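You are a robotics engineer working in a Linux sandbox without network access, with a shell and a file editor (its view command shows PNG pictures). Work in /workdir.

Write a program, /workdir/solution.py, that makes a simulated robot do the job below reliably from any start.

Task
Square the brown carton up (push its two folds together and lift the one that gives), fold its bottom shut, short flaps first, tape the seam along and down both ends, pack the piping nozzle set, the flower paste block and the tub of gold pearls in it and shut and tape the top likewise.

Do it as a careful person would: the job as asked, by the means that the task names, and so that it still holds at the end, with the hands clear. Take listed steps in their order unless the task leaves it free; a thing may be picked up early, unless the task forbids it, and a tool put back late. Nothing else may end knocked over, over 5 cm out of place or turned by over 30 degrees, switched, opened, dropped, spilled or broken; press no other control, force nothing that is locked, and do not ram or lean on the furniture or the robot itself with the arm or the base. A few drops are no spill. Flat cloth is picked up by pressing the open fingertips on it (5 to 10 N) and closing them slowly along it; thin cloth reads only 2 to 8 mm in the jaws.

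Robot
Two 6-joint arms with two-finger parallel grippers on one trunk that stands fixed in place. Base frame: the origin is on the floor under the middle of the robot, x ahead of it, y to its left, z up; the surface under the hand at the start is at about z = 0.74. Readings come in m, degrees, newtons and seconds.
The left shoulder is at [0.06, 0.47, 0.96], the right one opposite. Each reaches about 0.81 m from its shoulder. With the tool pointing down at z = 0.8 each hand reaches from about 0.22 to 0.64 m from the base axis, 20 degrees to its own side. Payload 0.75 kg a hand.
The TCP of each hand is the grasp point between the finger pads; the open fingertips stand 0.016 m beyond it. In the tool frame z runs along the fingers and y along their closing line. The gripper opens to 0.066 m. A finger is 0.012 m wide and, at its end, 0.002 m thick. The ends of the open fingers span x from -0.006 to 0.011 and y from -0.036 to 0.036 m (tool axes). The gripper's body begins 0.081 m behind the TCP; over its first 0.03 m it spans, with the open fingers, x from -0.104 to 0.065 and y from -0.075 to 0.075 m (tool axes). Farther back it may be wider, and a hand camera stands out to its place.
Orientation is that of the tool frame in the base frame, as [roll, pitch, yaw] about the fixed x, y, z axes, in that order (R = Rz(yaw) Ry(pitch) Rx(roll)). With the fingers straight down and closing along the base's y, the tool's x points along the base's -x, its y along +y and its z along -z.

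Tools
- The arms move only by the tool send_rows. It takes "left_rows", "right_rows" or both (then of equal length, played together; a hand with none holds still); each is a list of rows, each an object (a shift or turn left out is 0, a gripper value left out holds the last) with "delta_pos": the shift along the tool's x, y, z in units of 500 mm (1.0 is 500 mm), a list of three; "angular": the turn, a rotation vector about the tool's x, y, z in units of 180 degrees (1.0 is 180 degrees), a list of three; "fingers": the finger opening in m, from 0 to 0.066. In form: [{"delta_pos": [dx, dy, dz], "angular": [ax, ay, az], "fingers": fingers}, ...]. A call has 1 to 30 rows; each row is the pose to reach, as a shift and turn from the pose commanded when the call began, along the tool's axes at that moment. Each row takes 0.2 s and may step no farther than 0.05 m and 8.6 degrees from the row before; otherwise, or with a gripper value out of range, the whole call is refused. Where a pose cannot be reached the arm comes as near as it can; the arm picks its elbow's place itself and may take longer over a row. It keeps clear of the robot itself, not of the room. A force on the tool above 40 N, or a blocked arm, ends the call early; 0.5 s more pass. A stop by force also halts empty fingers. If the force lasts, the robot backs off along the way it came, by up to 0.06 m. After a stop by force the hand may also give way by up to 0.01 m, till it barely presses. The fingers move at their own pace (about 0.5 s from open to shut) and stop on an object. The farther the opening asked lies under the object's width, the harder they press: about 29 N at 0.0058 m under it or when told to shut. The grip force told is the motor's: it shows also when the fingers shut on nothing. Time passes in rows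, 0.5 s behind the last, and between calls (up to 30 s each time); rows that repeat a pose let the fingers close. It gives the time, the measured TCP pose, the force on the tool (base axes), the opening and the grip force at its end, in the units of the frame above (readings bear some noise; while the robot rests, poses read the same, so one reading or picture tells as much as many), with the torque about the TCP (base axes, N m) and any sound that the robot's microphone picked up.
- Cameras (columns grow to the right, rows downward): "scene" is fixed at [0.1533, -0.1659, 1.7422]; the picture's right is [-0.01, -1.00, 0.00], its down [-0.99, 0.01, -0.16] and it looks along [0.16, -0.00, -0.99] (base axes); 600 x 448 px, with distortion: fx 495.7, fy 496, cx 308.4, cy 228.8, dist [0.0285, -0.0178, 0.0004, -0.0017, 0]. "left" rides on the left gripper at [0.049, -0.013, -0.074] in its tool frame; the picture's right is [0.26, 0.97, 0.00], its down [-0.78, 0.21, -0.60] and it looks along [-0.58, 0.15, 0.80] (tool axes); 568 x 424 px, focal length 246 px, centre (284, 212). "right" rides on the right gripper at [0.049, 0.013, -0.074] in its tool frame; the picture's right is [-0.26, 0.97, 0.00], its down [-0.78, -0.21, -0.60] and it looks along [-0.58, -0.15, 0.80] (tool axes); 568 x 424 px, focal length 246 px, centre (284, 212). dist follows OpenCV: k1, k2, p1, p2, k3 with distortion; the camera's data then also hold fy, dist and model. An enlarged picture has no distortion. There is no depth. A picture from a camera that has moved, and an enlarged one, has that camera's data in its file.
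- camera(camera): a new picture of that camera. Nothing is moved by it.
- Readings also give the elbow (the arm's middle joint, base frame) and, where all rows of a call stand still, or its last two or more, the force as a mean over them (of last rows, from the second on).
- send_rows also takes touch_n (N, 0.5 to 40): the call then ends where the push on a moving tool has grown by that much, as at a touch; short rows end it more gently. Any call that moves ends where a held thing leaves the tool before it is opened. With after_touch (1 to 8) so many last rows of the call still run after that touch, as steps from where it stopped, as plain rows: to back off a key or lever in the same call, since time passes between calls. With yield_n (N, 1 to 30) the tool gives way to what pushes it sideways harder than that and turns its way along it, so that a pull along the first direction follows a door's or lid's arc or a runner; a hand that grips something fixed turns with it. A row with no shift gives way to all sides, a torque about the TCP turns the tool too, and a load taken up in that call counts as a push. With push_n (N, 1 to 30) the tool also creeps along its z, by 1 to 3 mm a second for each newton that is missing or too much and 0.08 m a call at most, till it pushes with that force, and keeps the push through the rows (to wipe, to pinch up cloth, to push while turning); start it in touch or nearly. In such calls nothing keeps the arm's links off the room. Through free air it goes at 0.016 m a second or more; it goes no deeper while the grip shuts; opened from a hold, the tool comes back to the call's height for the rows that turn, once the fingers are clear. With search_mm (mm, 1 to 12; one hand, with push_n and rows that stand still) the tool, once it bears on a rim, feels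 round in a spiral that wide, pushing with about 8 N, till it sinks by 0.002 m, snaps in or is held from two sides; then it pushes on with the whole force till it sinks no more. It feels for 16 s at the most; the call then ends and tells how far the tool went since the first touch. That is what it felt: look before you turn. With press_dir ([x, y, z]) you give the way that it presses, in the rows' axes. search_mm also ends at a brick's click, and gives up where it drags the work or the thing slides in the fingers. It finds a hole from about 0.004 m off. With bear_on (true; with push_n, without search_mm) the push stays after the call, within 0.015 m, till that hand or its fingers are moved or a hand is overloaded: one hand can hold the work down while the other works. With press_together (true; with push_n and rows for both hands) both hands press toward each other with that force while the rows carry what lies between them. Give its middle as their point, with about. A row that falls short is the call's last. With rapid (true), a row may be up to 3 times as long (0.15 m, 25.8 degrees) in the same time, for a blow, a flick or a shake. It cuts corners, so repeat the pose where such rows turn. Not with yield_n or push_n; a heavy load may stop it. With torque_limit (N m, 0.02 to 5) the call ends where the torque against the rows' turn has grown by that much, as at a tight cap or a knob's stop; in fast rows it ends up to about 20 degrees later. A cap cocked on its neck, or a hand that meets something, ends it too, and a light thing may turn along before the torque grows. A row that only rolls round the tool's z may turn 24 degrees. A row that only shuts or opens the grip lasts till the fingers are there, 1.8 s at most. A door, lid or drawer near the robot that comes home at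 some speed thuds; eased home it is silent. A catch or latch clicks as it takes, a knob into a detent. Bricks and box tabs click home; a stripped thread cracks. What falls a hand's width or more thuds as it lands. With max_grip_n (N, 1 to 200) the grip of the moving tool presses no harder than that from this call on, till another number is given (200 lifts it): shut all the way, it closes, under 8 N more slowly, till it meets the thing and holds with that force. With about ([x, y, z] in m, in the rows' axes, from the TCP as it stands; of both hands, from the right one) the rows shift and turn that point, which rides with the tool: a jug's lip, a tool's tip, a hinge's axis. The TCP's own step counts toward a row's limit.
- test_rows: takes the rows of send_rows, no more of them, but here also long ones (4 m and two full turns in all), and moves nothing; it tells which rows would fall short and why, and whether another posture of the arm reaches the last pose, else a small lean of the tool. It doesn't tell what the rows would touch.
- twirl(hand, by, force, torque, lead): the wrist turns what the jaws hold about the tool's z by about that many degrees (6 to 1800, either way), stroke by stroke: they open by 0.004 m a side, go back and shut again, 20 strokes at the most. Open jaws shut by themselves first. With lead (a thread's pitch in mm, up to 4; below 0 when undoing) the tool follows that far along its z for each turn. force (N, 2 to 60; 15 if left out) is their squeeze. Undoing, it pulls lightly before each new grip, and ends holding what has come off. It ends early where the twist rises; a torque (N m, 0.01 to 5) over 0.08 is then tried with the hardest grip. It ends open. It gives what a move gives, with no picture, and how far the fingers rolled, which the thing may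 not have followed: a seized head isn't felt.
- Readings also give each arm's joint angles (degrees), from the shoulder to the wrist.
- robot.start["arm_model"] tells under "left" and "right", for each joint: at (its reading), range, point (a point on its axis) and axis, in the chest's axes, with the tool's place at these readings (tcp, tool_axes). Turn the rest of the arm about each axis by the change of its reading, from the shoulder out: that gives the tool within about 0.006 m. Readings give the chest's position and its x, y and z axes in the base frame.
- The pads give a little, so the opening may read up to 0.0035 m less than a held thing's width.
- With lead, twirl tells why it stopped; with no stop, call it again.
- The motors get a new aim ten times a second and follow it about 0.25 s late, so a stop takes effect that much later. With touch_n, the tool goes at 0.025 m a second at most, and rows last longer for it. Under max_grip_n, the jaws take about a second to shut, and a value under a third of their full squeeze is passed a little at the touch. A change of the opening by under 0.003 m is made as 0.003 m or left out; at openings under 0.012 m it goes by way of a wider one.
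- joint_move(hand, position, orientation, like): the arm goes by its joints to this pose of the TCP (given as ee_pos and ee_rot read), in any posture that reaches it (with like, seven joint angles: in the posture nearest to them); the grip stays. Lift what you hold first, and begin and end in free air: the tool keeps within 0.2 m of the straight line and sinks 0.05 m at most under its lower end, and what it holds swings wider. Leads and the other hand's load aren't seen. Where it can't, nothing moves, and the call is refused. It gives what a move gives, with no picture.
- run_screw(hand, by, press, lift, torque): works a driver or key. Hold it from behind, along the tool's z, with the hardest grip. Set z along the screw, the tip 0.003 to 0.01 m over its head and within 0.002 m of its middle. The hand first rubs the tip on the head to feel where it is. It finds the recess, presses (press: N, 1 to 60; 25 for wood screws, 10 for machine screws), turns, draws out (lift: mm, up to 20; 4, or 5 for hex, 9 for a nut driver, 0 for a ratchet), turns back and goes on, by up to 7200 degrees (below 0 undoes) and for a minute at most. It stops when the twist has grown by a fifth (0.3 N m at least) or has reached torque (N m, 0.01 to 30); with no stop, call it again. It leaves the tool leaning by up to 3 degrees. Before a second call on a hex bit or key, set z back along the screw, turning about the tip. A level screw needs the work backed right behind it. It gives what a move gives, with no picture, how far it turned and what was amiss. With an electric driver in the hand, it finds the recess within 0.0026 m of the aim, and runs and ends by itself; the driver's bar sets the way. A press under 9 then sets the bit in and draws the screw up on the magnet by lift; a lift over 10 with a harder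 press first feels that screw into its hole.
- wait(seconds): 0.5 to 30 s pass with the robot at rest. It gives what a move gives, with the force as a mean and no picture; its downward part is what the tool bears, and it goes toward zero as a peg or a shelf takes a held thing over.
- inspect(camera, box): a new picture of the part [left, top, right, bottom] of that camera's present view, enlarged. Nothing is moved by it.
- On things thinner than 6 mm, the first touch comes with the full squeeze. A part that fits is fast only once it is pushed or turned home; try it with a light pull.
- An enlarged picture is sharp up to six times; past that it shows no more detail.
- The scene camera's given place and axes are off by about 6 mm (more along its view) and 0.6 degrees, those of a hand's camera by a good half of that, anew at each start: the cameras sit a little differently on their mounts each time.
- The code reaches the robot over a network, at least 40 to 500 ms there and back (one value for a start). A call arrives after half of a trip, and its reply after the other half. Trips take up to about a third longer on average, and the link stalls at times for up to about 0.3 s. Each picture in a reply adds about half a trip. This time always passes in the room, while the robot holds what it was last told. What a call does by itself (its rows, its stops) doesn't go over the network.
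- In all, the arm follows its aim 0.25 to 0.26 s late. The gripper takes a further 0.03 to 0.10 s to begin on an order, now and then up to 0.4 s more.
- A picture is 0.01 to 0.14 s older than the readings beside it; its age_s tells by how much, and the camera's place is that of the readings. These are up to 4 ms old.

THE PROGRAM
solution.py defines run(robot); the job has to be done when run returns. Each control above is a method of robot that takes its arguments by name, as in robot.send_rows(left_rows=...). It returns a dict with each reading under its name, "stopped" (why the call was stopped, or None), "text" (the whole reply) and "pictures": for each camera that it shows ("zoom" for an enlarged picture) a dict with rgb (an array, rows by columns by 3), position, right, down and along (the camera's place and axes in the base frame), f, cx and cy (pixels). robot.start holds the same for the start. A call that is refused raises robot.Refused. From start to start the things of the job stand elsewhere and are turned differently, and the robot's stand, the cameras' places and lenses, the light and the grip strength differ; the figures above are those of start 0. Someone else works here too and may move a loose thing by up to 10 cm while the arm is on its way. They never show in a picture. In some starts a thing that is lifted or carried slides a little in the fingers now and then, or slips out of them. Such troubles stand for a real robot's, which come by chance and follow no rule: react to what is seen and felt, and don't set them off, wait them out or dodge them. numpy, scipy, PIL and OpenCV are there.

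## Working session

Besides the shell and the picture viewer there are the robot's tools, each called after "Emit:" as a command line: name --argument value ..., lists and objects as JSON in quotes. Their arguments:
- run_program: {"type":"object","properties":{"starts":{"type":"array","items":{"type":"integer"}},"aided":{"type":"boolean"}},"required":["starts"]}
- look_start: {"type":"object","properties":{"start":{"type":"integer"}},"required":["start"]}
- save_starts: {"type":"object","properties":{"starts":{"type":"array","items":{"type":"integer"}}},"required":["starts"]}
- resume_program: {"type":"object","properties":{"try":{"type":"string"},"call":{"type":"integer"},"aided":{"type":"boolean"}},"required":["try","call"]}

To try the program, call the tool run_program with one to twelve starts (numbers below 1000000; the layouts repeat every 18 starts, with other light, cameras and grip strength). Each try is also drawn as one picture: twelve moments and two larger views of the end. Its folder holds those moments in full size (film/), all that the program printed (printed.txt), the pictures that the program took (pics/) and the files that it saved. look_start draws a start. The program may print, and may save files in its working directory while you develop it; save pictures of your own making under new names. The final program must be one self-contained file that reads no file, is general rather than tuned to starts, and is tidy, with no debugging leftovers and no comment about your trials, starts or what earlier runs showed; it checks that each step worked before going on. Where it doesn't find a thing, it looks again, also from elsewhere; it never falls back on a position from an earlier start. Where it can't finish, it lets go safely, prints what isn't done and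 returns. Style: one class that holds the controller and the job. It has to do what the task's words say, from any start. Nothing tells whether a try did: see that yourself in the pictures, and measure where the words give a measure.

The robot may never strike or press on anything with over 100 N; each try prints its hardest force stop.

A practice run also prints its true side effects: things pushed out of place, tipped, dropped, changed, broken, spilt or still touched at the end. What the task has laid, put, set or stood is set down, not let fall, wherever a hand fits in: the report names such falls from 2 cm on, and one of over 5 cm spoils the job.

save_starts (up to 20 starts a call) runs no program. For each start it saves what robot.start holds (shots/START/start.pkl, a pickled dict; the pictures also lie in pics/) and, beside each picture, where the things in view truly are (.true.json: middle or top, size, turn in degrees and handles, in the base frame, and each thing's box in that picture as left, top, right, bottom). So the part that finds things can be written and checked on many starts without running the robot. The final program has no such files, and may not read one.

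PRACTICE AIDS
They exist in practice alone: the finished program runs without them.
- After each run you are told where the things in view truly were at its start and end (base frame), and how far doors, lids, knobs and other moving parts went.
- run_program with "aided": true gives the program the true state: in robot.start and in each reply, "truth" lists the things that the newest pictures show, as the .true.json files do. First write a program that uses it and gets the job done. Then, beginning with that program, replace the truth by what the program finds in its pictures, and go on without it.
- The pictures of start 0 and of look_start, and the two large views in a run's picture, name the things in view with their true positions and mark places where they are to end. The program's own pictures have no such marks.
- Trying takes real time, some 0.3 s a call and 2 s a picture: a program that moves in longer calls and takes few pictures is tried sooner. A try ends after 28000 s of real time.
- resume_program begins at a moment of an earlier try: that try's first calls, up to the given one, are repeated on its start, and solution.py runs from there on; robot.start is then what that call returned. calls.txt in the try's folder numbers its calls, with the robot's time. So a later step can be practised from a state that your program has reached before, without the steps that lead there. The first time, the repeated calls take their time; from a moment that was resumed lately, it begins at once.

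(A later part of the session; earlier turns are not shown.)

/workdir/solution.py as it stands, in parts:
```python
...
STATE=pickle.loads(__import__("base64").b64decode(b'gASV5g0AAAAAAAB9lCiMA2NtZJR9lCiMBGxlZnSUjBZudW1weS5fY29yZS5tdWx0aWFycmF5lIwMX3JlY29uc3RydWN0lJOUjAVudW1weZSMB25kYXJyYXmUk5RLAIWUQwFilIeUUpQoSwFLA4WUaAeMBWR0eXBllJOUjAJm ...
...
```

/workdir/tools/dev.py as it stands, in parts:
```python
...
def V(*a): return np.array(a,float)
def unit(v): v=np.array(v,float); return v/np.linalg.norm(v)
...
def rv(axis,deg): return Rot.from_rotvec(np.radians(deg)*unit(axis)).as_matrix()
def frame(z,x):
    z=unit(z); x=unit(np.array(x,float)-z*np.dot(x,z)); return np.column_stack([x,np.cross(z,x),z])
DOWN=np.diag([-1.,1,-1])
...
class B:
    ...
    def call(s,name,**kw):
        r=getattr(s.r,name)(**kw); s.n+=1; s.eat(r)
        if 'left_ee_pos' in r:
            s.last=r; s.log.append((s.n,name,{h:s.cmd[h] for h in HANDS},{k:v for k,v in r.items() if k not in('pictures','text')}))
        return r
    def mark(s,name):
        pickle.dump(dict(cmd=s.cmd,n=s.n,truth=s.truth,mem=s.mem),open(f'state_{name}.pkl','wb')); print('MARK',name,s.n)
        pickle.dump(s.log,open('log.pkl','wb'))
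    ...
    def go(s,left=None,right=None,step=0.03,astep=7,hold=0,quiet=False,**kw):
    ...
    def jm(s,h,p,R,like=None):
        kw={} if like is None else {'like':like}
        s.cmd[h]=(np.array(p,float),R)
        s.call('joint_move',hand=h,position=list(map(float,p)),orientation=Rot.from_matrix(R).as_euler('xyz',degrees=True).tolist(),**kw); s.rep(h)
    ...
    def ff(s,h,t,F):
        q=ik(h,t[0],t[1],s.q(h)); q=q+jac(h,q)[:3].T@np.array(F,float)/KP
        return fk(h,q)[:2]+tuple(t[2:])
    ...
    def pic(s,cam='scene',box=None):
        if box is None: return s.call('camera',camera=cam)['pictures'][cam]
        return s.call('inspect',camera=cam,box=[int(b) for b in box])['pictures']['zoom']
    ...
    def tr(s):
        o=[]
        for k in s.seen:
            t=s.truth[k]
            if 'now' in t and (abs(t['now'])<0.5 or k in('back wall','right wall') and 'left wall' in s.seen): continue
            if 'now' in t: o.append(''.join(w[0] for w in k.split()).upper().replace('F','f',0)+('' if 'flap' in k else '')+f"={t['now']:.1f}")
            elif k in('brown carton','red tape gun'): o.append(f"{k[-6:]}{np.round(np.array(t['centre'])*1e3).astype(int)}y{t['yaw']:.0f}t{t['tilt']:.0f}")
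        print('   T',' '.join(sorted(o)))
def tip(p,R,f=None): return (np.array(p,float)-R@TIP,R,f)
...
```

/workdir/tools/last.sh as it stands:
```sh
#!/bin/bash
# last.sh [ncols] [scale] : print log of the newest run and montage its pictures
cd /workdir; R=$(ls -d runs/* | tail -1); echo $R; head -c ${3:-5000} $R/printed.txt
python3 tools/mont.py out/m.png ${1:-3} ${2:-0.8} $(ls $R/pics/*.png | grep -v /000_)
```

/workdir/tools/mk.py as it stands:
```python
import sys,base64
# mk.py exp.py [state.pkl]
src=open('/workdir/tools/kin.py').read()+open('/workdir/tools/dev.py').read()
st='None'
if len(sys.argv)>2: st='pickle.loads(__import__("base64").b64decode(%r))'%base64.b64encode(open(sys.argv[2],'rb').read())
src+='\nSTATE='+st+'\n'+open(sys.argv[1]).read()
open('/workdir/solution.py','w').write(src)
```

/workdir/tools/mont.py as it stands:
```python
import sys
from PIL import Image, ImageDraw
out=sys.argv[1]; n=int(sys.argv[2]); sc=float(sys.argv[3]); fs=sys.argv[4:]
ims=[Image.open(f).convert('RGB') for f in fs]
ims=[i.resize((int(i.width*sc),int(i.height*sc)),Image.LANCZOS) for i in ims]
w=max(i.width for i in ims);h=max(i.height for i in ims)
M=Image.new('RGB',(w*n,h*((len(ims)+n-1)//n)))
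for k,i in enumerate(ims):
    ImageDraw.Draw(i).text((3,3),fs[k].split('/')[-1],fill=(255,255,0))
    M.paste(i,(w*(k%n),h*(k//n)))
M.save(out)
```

View /workdir/out/m.png

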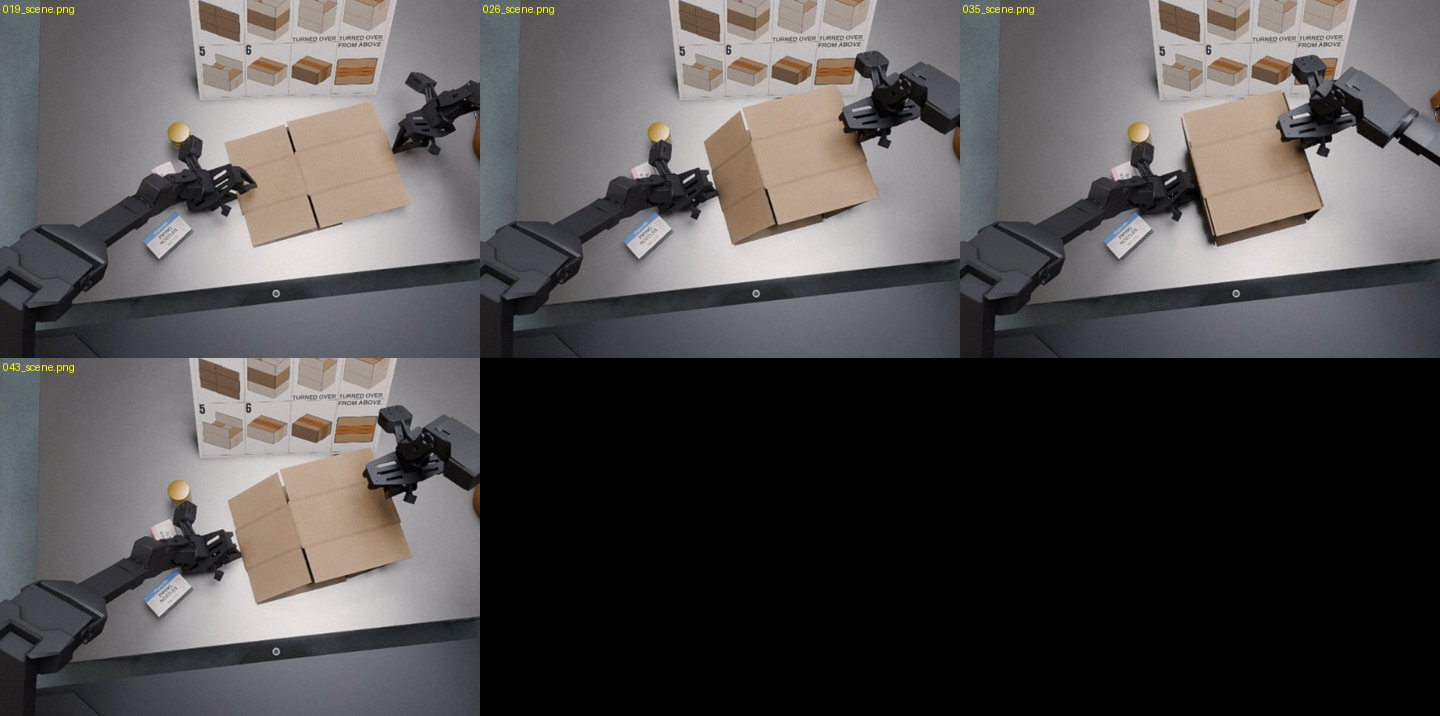

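```bash
cd /workdir; cat > exp/e6.py <<'EOF'
def run(robot):
    b=B(robot,STATE)
    def geo():
        t=b.truth['brown carton']; a=np.radians(t['yaw']+180); c=V(*t['centre'][:2],0.74); u=V(np.cos(a),np.sin(a),0); return c,u,np.cross(u,Z)
    p,R=b.cmd['left']; c,u,v=geo()
    b.go(left=(p-0.07*u+0.003*Z,R),right=(b.cmd['right'][0]-0.15*u+0.03*Z,),step=0.01); b.pic(); b.tr()
    c,u,v=geo(); Lf=c+0.105*u; H=c-0.105*u+0.0035*Z
    def arc(ph): a=np.radians(ph); return H+0.15*(-np.cos(a)*u+np.sin(a)*Z)
    g=0.03
    def RP(ph,F,out=0,down=0):
        a=np.radians(ph/2); z=np.cos(a)*u-np.sin(a)*Z
        d=unit(Lf-arc(ph)) if ph<=90 else unit(H+0.06*u-arc(ph))
        return b.ff('right',tip(arc(ph)+z*((g/2*np.cos(a)-0.0035)/np.sin(a)-out),frame(z,-v),g),F*d+down*-Z)
    ph=b.truth['left wall']['now']
    b.go(right=RP(ph,0,0.06)); b.go(right=[RP(ph,0,0.01),RP(ph,3)],step=0.01); b.tr()
    b.go(right=[RP(p,4) for p in np.arange(ph+5,91,5)],step=0.01); b.tr()
    b.go(right=RP(92,3,down=5),step=0.01); b.tr()
    b.mark('a')
    p,R=b.cmd['left']
    b.go(left=[(p+0.015*u+0.03*Z,R),(p+0.1*u+0.2*Z,R)],quiet=True); b.pic(); b.tr()
    for top in (110,130,150):
        b.go(right=[RP(p,5) for p in np.arange(95,top+1,5)],step=0.01); b.tr()
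        if top==150: b.pic()
        for p in np.arange(top-15,55,-15):
            b.go(right=[RP(p,0,0.0)],step=0.01,quiet=True); b.tr()
            if top<150 and p<100: break
    b.go(right=RP(60,0,0.08),quiet=True); b.pic(); b.tr()
    b.mark('b')
EOF
python3 tools/mk.py exp/e6.py runs/008_start15/state_c.pkl
```

```text
(no output)
```

Emit:
resume_program --try "008_start15" --call 33 --aided true

```text
start 15: the program ran to its end; ended at 112 s after 24 calls; force stops 0; side effects: kit gun was pushed out of place; picture: runs/009_start15/film.png
truly, at the start (base frame, m): brown carton middle [0.429, 0.009, 0.742], turned -82.0 degrees; piping nozzle set middle [0.338, 0.259, 0.76], turned -52.0 degrees; brown carton inside top [0.385, 0.002, 0.818], turned -82.0 degrees; flower paste block middle [0.457, 0.253, 0.757], turned 19.0 degrees; tub of gold pearls middle [0.557, 0.218, 0.772], turned -65.0 degrees; brown carton back bottom flap middle [0.363, -0.153, 0.751], turned to 0.0 degrees (shut 90.0, open 0.0); brown carton back wall middle [0.451, -0.14, 0.751], turned to 178.0 degrees (shut 90.0, open 0.0); brown carton front bottom flap middle [0.341, -0.004, 0.742], turned to 0.0 degrees (shut 90.0, open 0.0); brown carton left bottom flap middle [0.34, 0.026, 0.748], turned to 0.0 degrees (shut 90.0, open 0.0); brown carton left wall middle [0.424, 0.038, 0.748], turned to 2.0 degrees (shut 90.0, open 0.0); brown carton back top flap middle [0.539, -0.127, 0.751], turned to 0.0 degrees (shut 90.0, open 0.0); brown carton front top flap middle [0.517, 0.022, 0.742], turned to 0.0 degrees (shut 90.0, open 0.0); brown carton left top flap middle [0.508, 0.051, 0.748], turned to 0.0 degrees (shut 90.0, open 0.0); red tape gun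 middle [0.421, -0.368, 0.769], turned 25.0 degrees; carton leaflet middle [0.738, -0.047, 0.873], turned -94.0 degrees
truly, at the end (base frame, m): brown carton middle [0.416, 0.154, 0.742], turned -80.0 degrees; piping nozzle set middle [0.334, 0.298, 0.76], turned -54.0 degrees; brown carton inside top [0.372, 0.146, 0.818], turned -80.0 degrees; flower paste block middle [0.454, 0.294, 0.757], turned 8.0 degrees; tub of gold pearls middle [0.557, 0.218, 0.772], turned -65.0 degrees; brown carton left wall middle [0.409, 0.193, 0.78], turned to 27.3 degrees (shut 90.0, open 0.0); brown carton back wall middle [0.44, 0.023, 0.814], turned to 152.7 degrees (shut 90.0, open 0.0); brown carton left bottom flap middle [0.326, 0.178, 0.78], turned to 0.0 degrees (shut 90.0, open 0.0); brown carton back bottom flap middle [0.352, 0.007, 0.814], turned to 0.0 degrees (shut 90.0, open 0.0); brown carton left top flap middle [0.493, 0.208, 0.78], turned to 0.0 degrees (shut 90.0, open 0.0); brown carton back top flap middle [0.527, 0.039, 0.814], turned to 0.0 degrees (shut 90.0, open 0.0); brown carton front bottom flap middle [0.329, 0.138, 0.742], turned to 0.1 degrees (shut 90.0, open 0.0); brown carton front top flap middle [0.504, 0.17, 0.742], turned to 0.4 degrees (shut 90.0, open 0.0); brown carton right wall middle [0.447, -0.016, 0.776], turned to 27.3 degrees (shut 90.0, open 0.0); brown carton right bottom flap middle [0.363, -0.031, 0.776], turned to -0.0 degrees (shut 90.0, open 0.0); red tape gun middle [0.444, -0.529, 0.769], turned 38.0 degrees
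truly, parts that move: brown carton back bottom flap turns from 90 (shut) to 0 (open) degrees: 0 at the start, 0 to 0 on the way, 0 at the end; brown carton back wall turns from 90 (shut) to 0 (open) degrees: 178 at the start, 80.6 to 178 on the way, 152.7 at the end; brown carton front bottom flap turns from 90 (shut) to 0 (open) degrees: 0 at the start, 0 to 0.1 on the way, 0.1 at the end; brown carton left bottom flap turns from 90 (shut) to 0 (open) degrees: 0 at the start, 0 to 0 on the way, 0 at the end; brown carton left wall turns from 90 (shut) to 0 (open) degrees: 2 at the start, 2 to 99.4 on the way, 27.3 at the end; brown carton back top flap turns from 90 (shut) to 0 (open) degrees: 0 at the start, 0 to 0 on the way, 0 at the end; brown carton front top flap turns from 90 (shut) to 0 (open) degrees: 0 at the start, 0 to 0.5 on the way, 0.4 at the end; brown carton left top flap turns from 90 (shut) to 0 (open) degrees: 0 at the start, 0 to 0 on the way, 0 at the end
34 L p[431  49 763] e[1 2 3] a[ 0.1 -0.1  0.2] F[-4  5  4] o2.1 q[ 40  44  96  88  26 -27]
34 R p[ 494 -344  926] e[ 0  2 -8] a[-0.2  0.3 -0.1] F[ 7  2 -2] o0.0 q[14 22 86  5 72  4]
   T LW=35.4 carton[449 -71 742]y-80t0 pe gun[ 444 -529  769]y38t0
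36 R p[ 497 -330  845] e[-1  2  2] a[-0.5 -0.2  0.3] F[-5  0  2] o30.0 q[ -6  47  88  66  88 -47]
37 R p[ 487 -270  829] e[ 3 -2  5] a[-0.  -0.8 -0.4] F[-2 -1  4] o30.2 q[  2  48  90  72  82 -50]
   T LW=42.0 carton[453 -70 742]y-79t0 pe gun[ 444 -529  769]y38t0
38 R p[ 467 -176  890] e[ 1 -2 -2] a[ 0.1  0.2 -0.1] F[ 3 -1  2] o31.5 q[ 20  31  90  51  63 -17]
   T LW=92.8 carton[453 -74 742]y-80t0
39 R p[ 467 -174  891] e[2 0 5] a[ 0.8 -0.3 -0.3] F[ 0 -1  6] o30.4 q[ 20  30  90  50  62 -15]
   T LW=93.6 carton[453 -74 742]y-80t0
MARK a 39
   T LW=93.6 carton[453 -74 742]y-80t0
  STOP stopped in row 4 (right hand): the held thing left the tool; the commanded pose is now the measured one
42 R p[ 464 -157  892] e[0 0 0] a[0. 0. 0.] F[-1 -1  1] o29.2 q[ 24  30  88  46  60 -10]
   T LW=99.4 carton[452 -72 742]y-80t0
   T LW=63.3 carton[441   4 742]y-80t0
44 R p[456 -96 864] e[ 1 -3  3] a[ 0.1 -0.2 -0.4] F[-6 -3  2] o29.0 q[36 37 75 25 59 15]
   T LW=43.4 carton[424 107 742]y-80t0
   T LW=42.8 carton[424 107 742]y-80t0
   T LW=42.8 carton[424 107 742]y-80t0
   T LW=42.8 carton[424 107 742]y-80t0
48 R p[459 -70 829] e[ 4 -5  4] a[-0.3 -0.3 -0.8] F[-7 -8  2] o29.0 q[41 46 63 13 64 28]
   T LW=27.8 carton[417 150 742]y-79t0
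   T LW=27.3 carton[416 154 742]y-80t0
   T LW=27.3 carton[416 154 742]y-80t0
   T LW=27.3 carton[416 154 742]y-80t0
   T LW=27.3 carton[416 154 742]y-80t0
   T LW=27.3 carton[416 154 742]y-80t0
   T LW=27.3 carton[416 154 742]y-80t0 pe gun[ 444 -529  769]y38t0
   T LW=27.3 carton[416 154 742]y-80t0 pe gun[ 444 -529  769]y38t0
MARK b 57
```

```bash
cd /workdir; tools/last.sh 4 0.7 1
```

```text
runs/009_start15
3
```

View /workdir/out/m.png

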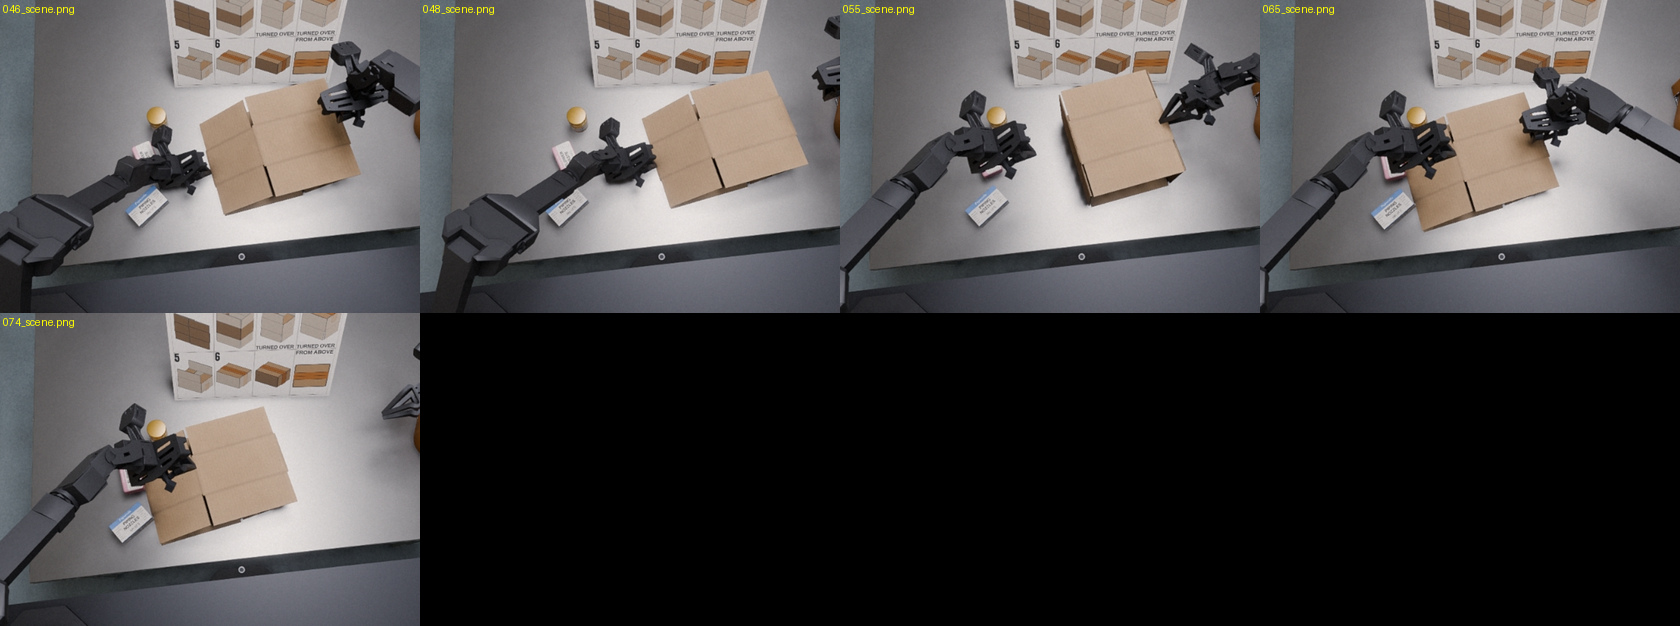

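```bash
cd /workdir
cat > exp/e7.py <<'EOF'
def run(robot):
    b=B(robot,STATE)
    def geo():
        t=b.truth['brown carton']; a=np.radians(t['yaw']+180); c=V(*t['centre'][:2],0.74); u=V(np.cos(a),np.sin(a),0); return c,u,np.cross(u,Z)
    p,R=b.cmd['left']; c,u,v=geo()
    b.go(right=(b.cmd['right'][0]-0.008*u,),quiet=True)
    def FP(al,out=0,s=1):
        a=np.radians(al); d=-v*np.cos(a)-s*u*np.sin(a); n=s*u*np.cos(a)-v*np.sin(a)
        be=np.radians(10+0.45*min(al,100)); z=(-s*u*np.cos(be)+v*np.sin(be))*np.cos(0.2)-Z*np.sin(0.2)
        return tip(c+s*0.105*u-0.047*v+0.055*d+n*(0.004+out)+0.07*Z,frame(z,-Z),0)
    b.go(left=[(p+0.015*u+0.03*Z,R),(p+0.03*u+0.15*Z,R)],quiet=True)
    t=FP(0,0.02); b.jm('left',t[0]+0.12*Z,t[1]); b.go(left=t); b.pic(); b.tr()
    for top in (30,60,90,110):
        b.go(left=[FP(a) for a in np.arange(top-30,top+1,10)],step=0.01); b.pic('left'); b.tr()
        if top==90: b.mark('a'); b.pic()
        if top<110:
            b.go(left=[FP(a) for a in np.arange(top,max(-10,top-61),-10)],step=0.01,quiet=True); b.tr()
    b.mark('b')
    p,R=b.cmd['right']
    b.go(right=(p-0.03*u+0.02*Z,R),step=0.005); b.pic(); b.tr()
    b.go(right=(p-0.08*u+0.08*Z,R),quiet=True); b.tr()
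    b.go(left=[FP(a) for a in np.arange(110,30,-10)],step=0.01,quiet=True); b.pic(); b.tr()
    b.call('wait',seconds=5); b.tr()
    b.mark('c')
EOF
python3 tools/mk.py exp/e7.py runs/009_start15/state_a.pkl
```

```text
(no output)
```

Emit:
resume_program --try "009_start15" --call 39 --aided true

```text
start 15: the program ran to its end; ended at 115 s after 23 calls; force stops 0; side effects: kit gun was pushed out of place; picture: runs/010_start15/film.png
truly, at the start (base frame, m): brown carton middle [0.429, 0.009, 0.742], turned -82.0 degrees; piping nozzle set middle [0.338, 0.259, 0.76], turned -52.0 degrees; brown carton inside top [0.385, 0.002, 0.818], turned -82.0 degrees; flower paste block middle [0.457, 0.253, 0.757], turned 19.0 degrees; tub of gold pearls middle [0.557, 0.218, 0.772], turned -65.0 degrees; brown carton back bottom flap middle [0.363, -0.153, 0.751], turned to 0.0 degrees (shut 90.0, open 0.0); brown carton back wall middle [0.451, -0.14, 0.751], turned to 178.0 degrees (shut 90.0, open 0.0); brown carton front bottom flap middle [0.341, -0.004, 0.742], turned to 0.0 degrees (shut 90.0, open 0.0); brown carton left bottom flap middle [0.34, 0.026, 0.748], turned to 0.0 degrees (shut 90.0, open 0.0); brown carton left wall middle [0.424, 0.038, 0.748], turned to 2.0 degrees (shut 90.0, open 0.0); brown carton back top flap middle [0.539, -0.127, 0.751], turned to 0.0 degrees (shut 90.0, open 0.0); brown carton front top flap middle [0.517, 0.022, 0.742], turned to 0.0 degrees (shut 90.0, open 0.0); brown carton left top flap middle [0.508, 0.051, 0.748], turned to 0.0 degrees (shut 90.0, open 0.0); red tape gun middle [0.421, -0.368, 0.769], turned 25.0 degrees; carton leaflet middle [0.738, -0.047, 0.873], turned -94.0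 degrees
truly, at the end (base frame, m): brown carton middle [0.455, -0.026, 0.742], turned -68.0 degrees; piping nozzle set middle [0.338, 0.259, 0.76], turned -52.0 degrees; brown carton inside top [0.414, -0.043, 0.818], turned -68.0 degrees; flower paste block middle [0.458, 0.254, 0.757], turned 19.0 degrees; tub of gold pearls middle [0.557, 0.218, 0.772], turned -65.0 degrees; brown carton left bottom flap middle [0.362, -0.023, 0.776], turned to 1.1 degrees (shut 90.0, open 0.0); brown carton front bottom flap middle [0.372, -0.059, 0.742], turned to 0.1 degrees (shut 90.0, open 0.0); brown carton left wall middle [0.441, 0.009, 0.777], turned to 24.7 degrees (shut 90.0, open 0.0); brown carton back bottom flap middle [0.423, -0.186, 0.808], turned to 0.0 degrees (shut 90.0, open 0.0); brown carton back wall middle [0.506, -0.153, 0.808], turned to 155.3 degrees (shut 90.0, open 0.0); brown carton right bottom flap middle [0.441, -0.219, 0.773], turned to -0.0 degrees (shut 90.0, open 0.0); brown carton left top flap middle [0.52, 0.04, 0.777], turned to 0.0 degrees (shut 90.0, open 0.0); brown carton right wall middle [0.52, -0.188, 0.773], turned to 24.7 degrees (shut 90.0, open 0.0); brown carton front top flap middle [0.537, 0.007, 0.742], turned to 0.4 degrees (shut 90.0, open 0.0); brown carton back top flap middle [0.588, -0.12, 0.808], turned to -0.1 degrees (shut 90.0, open 0.0); red tape gun middle [0.444, -0.529, 0.769], turned 38.0 degrees
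truly, parts that move: brown carton back bottom flap turns from 90 (shut) to 0 (open) degrees: 0 at the start, 0 to 0 on the way, 0 at the end; brown carton back wall turns from 90 (shut) to 0 (open) degrees: 178 at the start, 86.4 to 178 on the way, 155.3 at the end; brown carton front bottom flap turns from 90 (shut) to 0 (open) degrees: 0 at the start, 0 to 0.2 on the way, 0.1 at the end; brown carton left bottom flap turns from 90 (shut) to 0 (open) degrees: 0 at the start, 0 to 1.7 on the way, 1.1 at the end; brown carton left wall turns from 90 (shut) to 0 (open) degrees: 2 at the start, 2 to 93.6 on the way, 24.7 at the end; brown carton back top flap turns from 90 (shut) to 0 (open) degrees: 0 at the start, -0.1 to 0 on the way, -0.1 at the end; brown carton front top flap turns from 90 (shut) to 0 (open) degrees: 0 at the start, 0 to 0.4 on the way, 0.4 at the end; brown carton left top flap turns from 90 (shut) to 0 (open) degrees: 0 at the start, 0 to 0 on the way, 0 at the end
  STOP stopped in row 1 (right hand): the held thing left the tool; the commanded pose is now the measured one
42 L p[326  51 921] e[  1   2 -14] a[1.6 0.9 0.5] F[ 4 -5 -5] o2.1 q[ 50  19 130 -26 -48  14]
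43 L p[322  53 811] e[-3  4 -5] a[ 1.1  0.9 -0.2] F[-1  3  4] o0.0 q[ 50  41 127 -22 -66   5]
   T LBF=1.5 LW=41.9 carton[441   4 742]y-79t0
45 L p[332   5 810] e[-3  3 -6] a[ 0.6  0.6 -0.3] F[-2  4  4] o0.0 q[ 61  43 118   5 -59  -2]
   T LBF=1.6 LW=34.2 carton[447 -13 742]y-71t0
   T LBF=1.6 LW=34.0 carton[446 -13 742]y-71t0
48 L p[353 -14 809] e[-2  4 -7] a[ 0.7  0.5 -0.2] F[-3  4  4] o0.0 q[ 67  46 109  28 -56 -12]
   T LBF=1.7 LW=31.8 carton[459 -22 742]y-68t0
   T LBF=1.6 LW=28.9 carton[459 -22 742]y-68t0
51 L p[380 -21 808] e[ 0  5 -8] a[ 1.   0.7 -0.1] F[-2  6  4] o0.0 q[ 69  50  99  50 -55 -24]
   T LBF=1.5 LW=27.1 carton[461 -23 742]y-68t0
MARK a 52
   T LBF=1.1 LW=25.4 carton[459 -26 742]y-69t0
55 L p[396 -18 807] e[-3  4 -8] a[ 0.7  0.7 -0. ] F[-2  5  4] o0.0 q[ 69  51  96  55 -56 -28]
   T LBF=1.1 LW=25.4 carton[459 -26 742]y-69t0
MARK b 56
57 R p[ 472 -205  904] e[ 1  7 -2] a[ 0.7  0.3 -0.3] F[ 6  3 -3] o29.0 q[ 16  29  90  48  66 -16]
   T LBF=1.1 LW=25.4 carton[459 -26 742]y-69t0
   T LBF=1.1 LW=25.4 carton[459 -26 742]y-69t0 pe gun[ 444 -529  769]y38t0
   T LBF=1.1 LW=24.7 carton[455 -26 742]y-68t0 pe gun[ 444 -529  769]y38t0
   T LBF=1.1 LW=24.7 carton[455 -26 742]y-68t0 pe gun[ 444 -529  769]y38t0
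MARK c 62
```

```bash
cd /workdir; tools/last.sh 4 0.7 1
```

```text
runs/010_start15
 
```

View /workdir/out/m.png

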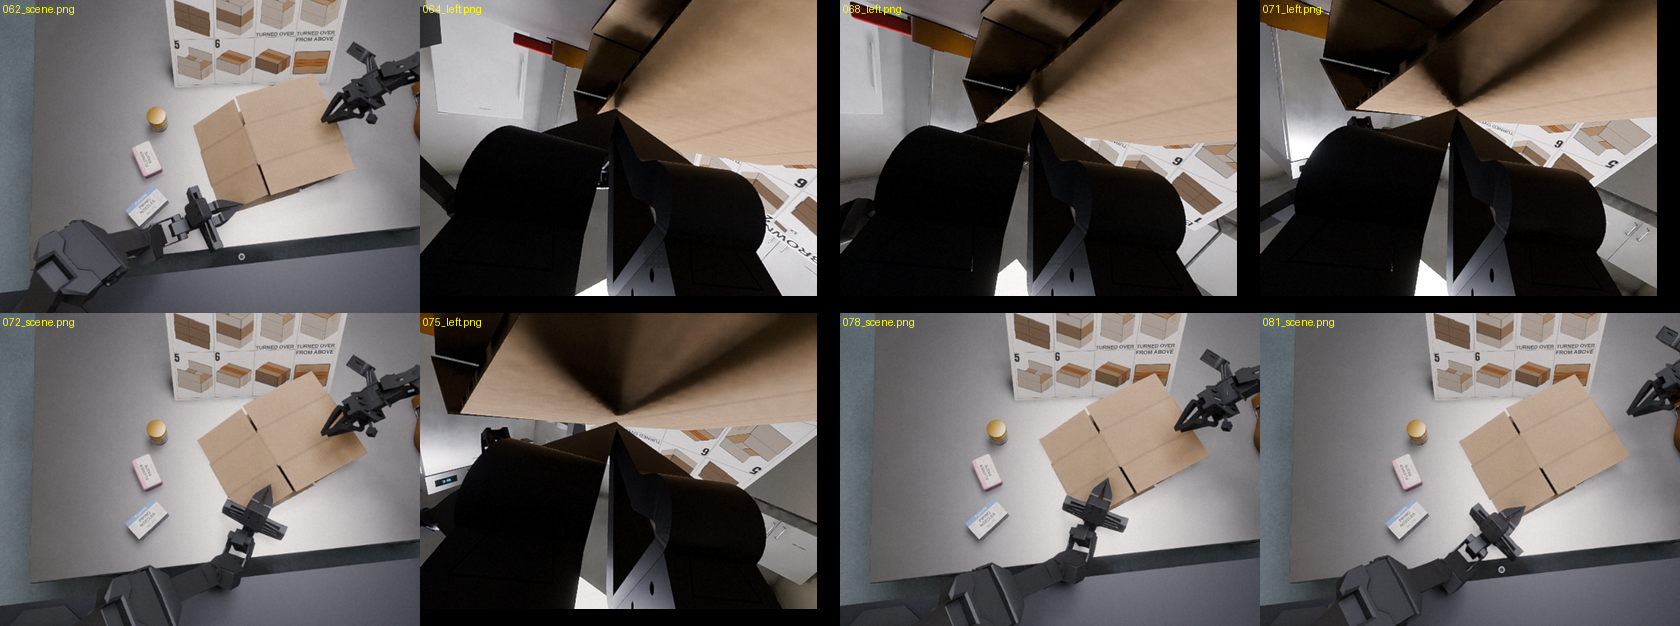

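```bash
cd /workdir
cat > exp/gun.py <<'EOF'
ROLLER=V(0.142,-0.053,0)
def grasp_T(beta,gx=-0.055,gz=-0.003):
    a=np.radians(beta); return V(gx,-0.017,gz),frame(V(np.sin(a),0,-np.cos(a)),V(-np.cos(a),0,-np.sin(a)))
def gunR(t,al,n=-Z):
    a=np.radians(al); x=n*np.cos(a)+t*np.sin(a); y=n*np.sin(a)-t*np.cos(a); return np.column_stack([x,y,np.cross(x,y)])
def at_roller(p,Rg,G): return (p+Rg@(G[0]-ROLLER),Rg@G[1])
def pick_gun(b,G):
    t=b.truth['red tape gun']; c=V(*t['centre']); Rg=rv(Z,t['yaw']); p=c+Rg@G[0]; R=Rg@G[1]
    b.go(right=(p-0.08*R[:,2]+0.05*Z,R,0.05),quiet=True); b.go(right=[(p-0.05*R[:,2],R),(p-0.004*Z,R)],step=0.015)
    b.pic('right')
    b.go(right=(None,None,0.0),hold=5); b.tr()
    b.go(right=(p+0.15*Z,R),step=0.015); b.tr()
def geo(b):
    t=b.truth['brown carton']; a=np.radians(t['yaw']+180); c=V(*t['centre'][:2],0.74); u=V(np.cos(a),np.sin(a),0); return c,u,np.cross(u,Z)
EOF
cat exp/gun.py > exp/e8.py; cat >> exp/e8.py <<'EOF'
def run(robot):
    b=B(robot,STATE); c,u,v=geo(b); G=grasp_T(35)
    b.go(left=(V(0.35,0.25,0.95),DOWN,0.066),quiet=True)
    pick_gun(b,G); b.pic('right')
    top=c+0.012*Z; P=lambda s,h,al: at_roller(top+s*u+(0.012+h)*Z,gunR(u,al),G)
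    RL=frame(-u-Z,u*0-Z)
    b.go(left=[tip(top+0.085*u-0.0*v+0.1*Z,RL),tip(top+0.085*u-0.0*v-0.012*Z,RL)],quiet=True)
    b.go(right=P(-0.2,0.08,-20)); b.pic(); b.pic('right'); b.pic('left'); b.tr(); print(b.truth['red tape gun'])
    b.mark('a')
    for h in(0.02,0.01,0.0,-0.01):
        b.go(right=P(-0.2,h,-20),step=0.005); b.tr()
    b.pic('left'); b.pic('right')
    b.go(right=P(-0.15,-0.01,-20),step=0.005); b.tr()
    b.go(right=P(-0.08,-0.01,-20),step=0.005); b.tr(); b.pic('left'); b.pic('right'); b.pic()
    b.mark('b')
    b.go(right=P(-0.08,0.05,-20),step=0.005); b.tr(); b.pic('left'); b.pic('right'); b.pic()
    b.mark('c')
EOF
python3 tools/mk.py exp/e8.py
```

```text
(no output)
```

Emit:
run_program --starts '[15]' --aided true

```text
start 15: the program ran to its end; ended at 39 s after 27 calls; force stops 0; side effects: kit carton left is still touched; kit gun is still touched; picture: runs/011_start15/film.png
truly, at the start (base frame, m): brown carton middle [0.429, 0.009, 0.742], turned -82.0 degrees; piping nozzle set middle [0.338, 0.259, 0.76], turned -52.0 degrees; brown carton inside top [0.385, 0.002, 0.818], turned -82.0 degrees; flower paste block middle [0.457, 0.253, 0.757], turned 19.0 degrees; tub of gold pearls middle [0.557, 0.218, 0.772], turned -65.0 degrees; brown carton back bottom flap middle [0.363, -0.153, 0.751], turned to 0.0 degrees (shut 90.0, open 0.0); brown carton back wall middle [0.451, -0.14, 0.751], turned to 178.0 degrees (shut 90.0, open 0.0); brown carton front bottom flap middle [0.341, -0.004, 0.742], turned to 0.0 degrees (shut 90.0, open 0.0); brown carton left bottom flap middle [0.34, 0.026, 0.748], turned to 0.0 degrees (shut 90.0, open 0.0); brown carton left wall middle [0.424, 0.038, 0.748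], turned to 2.0 degrees (shut 90.0, open 0.0); brown carton back top flap middle [0.539, -0.127, 0.751], turned to 0.0 degrees (shut 90.0, open 0.0); brown carton front top flap middle [0.517, 0.022, 0.742], turned to 0.0 degrees (shut 90.0, open 0.0); brown carton left top flap middle [0.508, 0.051, 0.748], turned to 0.0 degrees (shut 90.0, open 0.0); red tape gun middle [0.421, -0.368, 0.769], turned 25.0 degrees; carton leaflet middle [0.738, -0.047, 0.873], turned -94.0 degrees
truly, at the end (base frame, m): brown carton middle [0.436, 0.002, 0.742], turned -82.0 degrees; piping nozzle set middle [0.338, 0.259, 0.76], turned -52.0 degrees; brown carton inside top [0.392, -0.004, 0.818], turned -82.0 degrees; flower paste block middle [0.457, 0.253, 0.757], turned 19.0 degrees; tub of gold pearls middle [0.557, 0.218, 0.772], turned -65.0 degrees; brown carton left wall middle [0.432, 0.032, 0.748], turned to 2.0 degrees (shut 90.0, open 0.0); red tape gun middle [0.451, -0.061, 0.954], turned -73.0 degrees; brown carton left bottom flap middle [0.348, 0.02, 0.748], turned to 0.0 degrees (shut 90.0, open 0.0); brown carton left top flap middle [0.516, 0.044, 0.748], turned to 0.0 degrees (shut 90.0, open 0.0); brown carton front bottom flap middle [0.348, -0.011, 0.742], turned to 0.1 degrees (shut 90.0, open 0.0); brown carton front top flap middle [0.524, 0.015, 0.742], turned to 0.1 degrees (shut 90.0, open 0.0); brown carton back wall middle [0.458, -0.146, 0.751], turned to 178.0 degrees (shut 90.0, open 0.0); brown carton back bottom flap middle [0.37, -0.159, 0.751], turned to 0.0 degrees (shut 90.0, open 0.0); brown carton back top flap middle [0.545, -0.134, 0.751], turned to 0.0 degrees (shut 90.0, open 0.0); carton leaflet middle [0.738, -0.047, 0.873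], turned -94.0 degrees
truly, parts that move: brown carton back bottom flap turns from 90 (shut) to 0 (open) degrees: 0 at the start, 0 to 0 on the way, 0 at the end; brown carton back wall turns from 90 (shut) to 0 (open) degrees: 178 at the start, 178 to 178 on the way, 178 at the end; brown carton front bottom flap turns from 90 (shut) to 0 (open) degrees: 0 at the start, 0 to 0.1 on the way, 0.1 at the end; brown carton left bottom flap turns from 90 (shut) to 0 (open) degrees: 0 at the start, 0 to 0 on the way, 0 at the end; brown carton left wall turns from 90 (shut) to 0 (open) degrees: 2 at the start, 2 to 2 on the way, 2 at the end; brown carton back top flap turns from 90 (shut) to 0 (open) degrees: 0 at the start, 0 to 0 on the way, 0 at the end; brown carton front top flap turns from 90 (shut) to 0 (open) degrees: 0 at the start, 0 to 0.1 on the way, 0.1 at the end; brown carton left top flap turns from 90 (shut) to 0 (open) degrees: 0 at the start, 0 to 0 on the way, 0 at the end
3 R p[ 377 -404  763] e[-2  3  1] a[ 0.9  0.3 -0.2] F[-3  0  4] o50.0 q[   4   20  149  150   26 -169]
5 R p[ 377 -403  763] e[-1  4  1] a[0.6 0.1 0.6] F[-3 -1  2] o21.8 q[   4   20  149  150   26 -170]
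   T LW=2.0 carton[429   9 742]y-82t0 pe gun[ 422 -370  769]y26t0
6 R p[ 372 -404  905] e[ -7   3 -11] a[0.6 1.8 0.7] F[  2   1 -10] o21.8 q[  4 -14 144  36  22 -52]
   T LW=2.0 carton[429   9 742]y-82t0 pe gun[ 403 -367  901]y27t8
9 R p[ 452 -158 1036] e[-3 -2 -5] a[ 0.4  0.5 -0.2] F[-4 -6 -5] o21.8 q[ 55  11  98 118 -56  68]
   T LW=2.0 carton[436   3 742]y-82t0 pe gun[ 466 -181 1002]y-68t93
{'name': 'red tape gun', 'centre': [0.466, -0.181, 1.002], 'size': [0.307, 0.125, 0.058], 'yaw': -68.0, 'tilt': 93, 'foot_top_z': [0.835, 1.168], 'handles': [[0.453, -0.138, 1.086]]}
MARK a 12
13 R p[ 454 -157  982] e[-1 -1  0] a[ 1.1  0.5 -0.6] F[-1  0 -1] o21.8 q[ 55  15 103 111 -52  79]
   T LW=2.0 carton[436   3 742]y-82t0 pe gun[ 467 -180  945]y-69t93
14 R p[ 455 -156  972] e[ 0 -1  1] a[ 1.1  0.4 -0.7] F[ 0  0 -1] o21.8 q[ 55  16 104 110 -51  81]
   T LW=2.0 carton[436   2 742]y-82t0 pe gun[ 467 -179  936]y-69t93
15 R p[ 455 -156  963] e[-1 -1  1] a[ 1.1  0.4 -0.7] F[ 0  1 -2] o21.8 q[ 55  17 104 109 -51  83]
   T LW=2.0 carton[436   2 742]y-82t0 pe gun[ 467 -179  926]y-69t93
16 R p[ 455 -157  953] e[-1 -1  1] a[ 1.1  0.4 -0.7] F[ 0  0 -1] o21.8 q[ 55  18 105 108 -50  85]
   T LW=2.0 carton[436   2 742]y-82t0 pe gun[ 467 -180  915]y-70t93
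19 R p[ 448 -109  952] e[ 0 -3  0] a[ 0.4  0.2 -0.3] F[-3 -5 -1] o21.8 q[ 60  24  96 111 -55  82]
   T LW=2.0 carton[436   2 742]y-82t0 pe gun[ 461 -132  915]y-69t93
20 R p[438 -39 950] e[ 0 -3 -1] a[ 0.3  0.2 -0.4] F[-3 -8 -2] o21.8 q[ 65  34  78 116 -62  76]
   T LW=2.0 carton[436   2 742]y-82t0 pe gun[452 -62 915]y-69t93
MARK b 23
24 R p[437 -37 986] e[ -1   0 -25] a[-1.3  1.3 -0.5] F[ 2  2 -9] o21.8 q[ 65  33  73 120 -66  68]
   T LW=2.0 carton[436   2 742]y-82t0 pe gun[451 -61 952]y-73t92
MARK c 27
```

```bash
cd /workdir; tools/last.sh 4 0.75 400
```

```text
runs/011_start15
3 R p[ 377 -404  763] e[-2  3  1] a[ 0.9  0.3 -0.2] F[-3  0  4] o50.0 q[   4   20  149  150   26 -169]
5 R p[ 377 -403  763] e[-1  4  1] a[0.6 0.1 0.6] F[-3 -1  2] o21.8 q[   4   20  149  150   26 -170]
   T LW=2.0 carton[429   9 742]y-82t0 pe gun[ 422 -370  769]y26t0
6 R p[ 372 -404  905] e[ -7   3 -11] a[0.6 1.8 0.7] F[  2   1 -10] o21.8 q[  4 -14 144  36  22 -52]
   T LW=2.0 carton[429   9 742]
```

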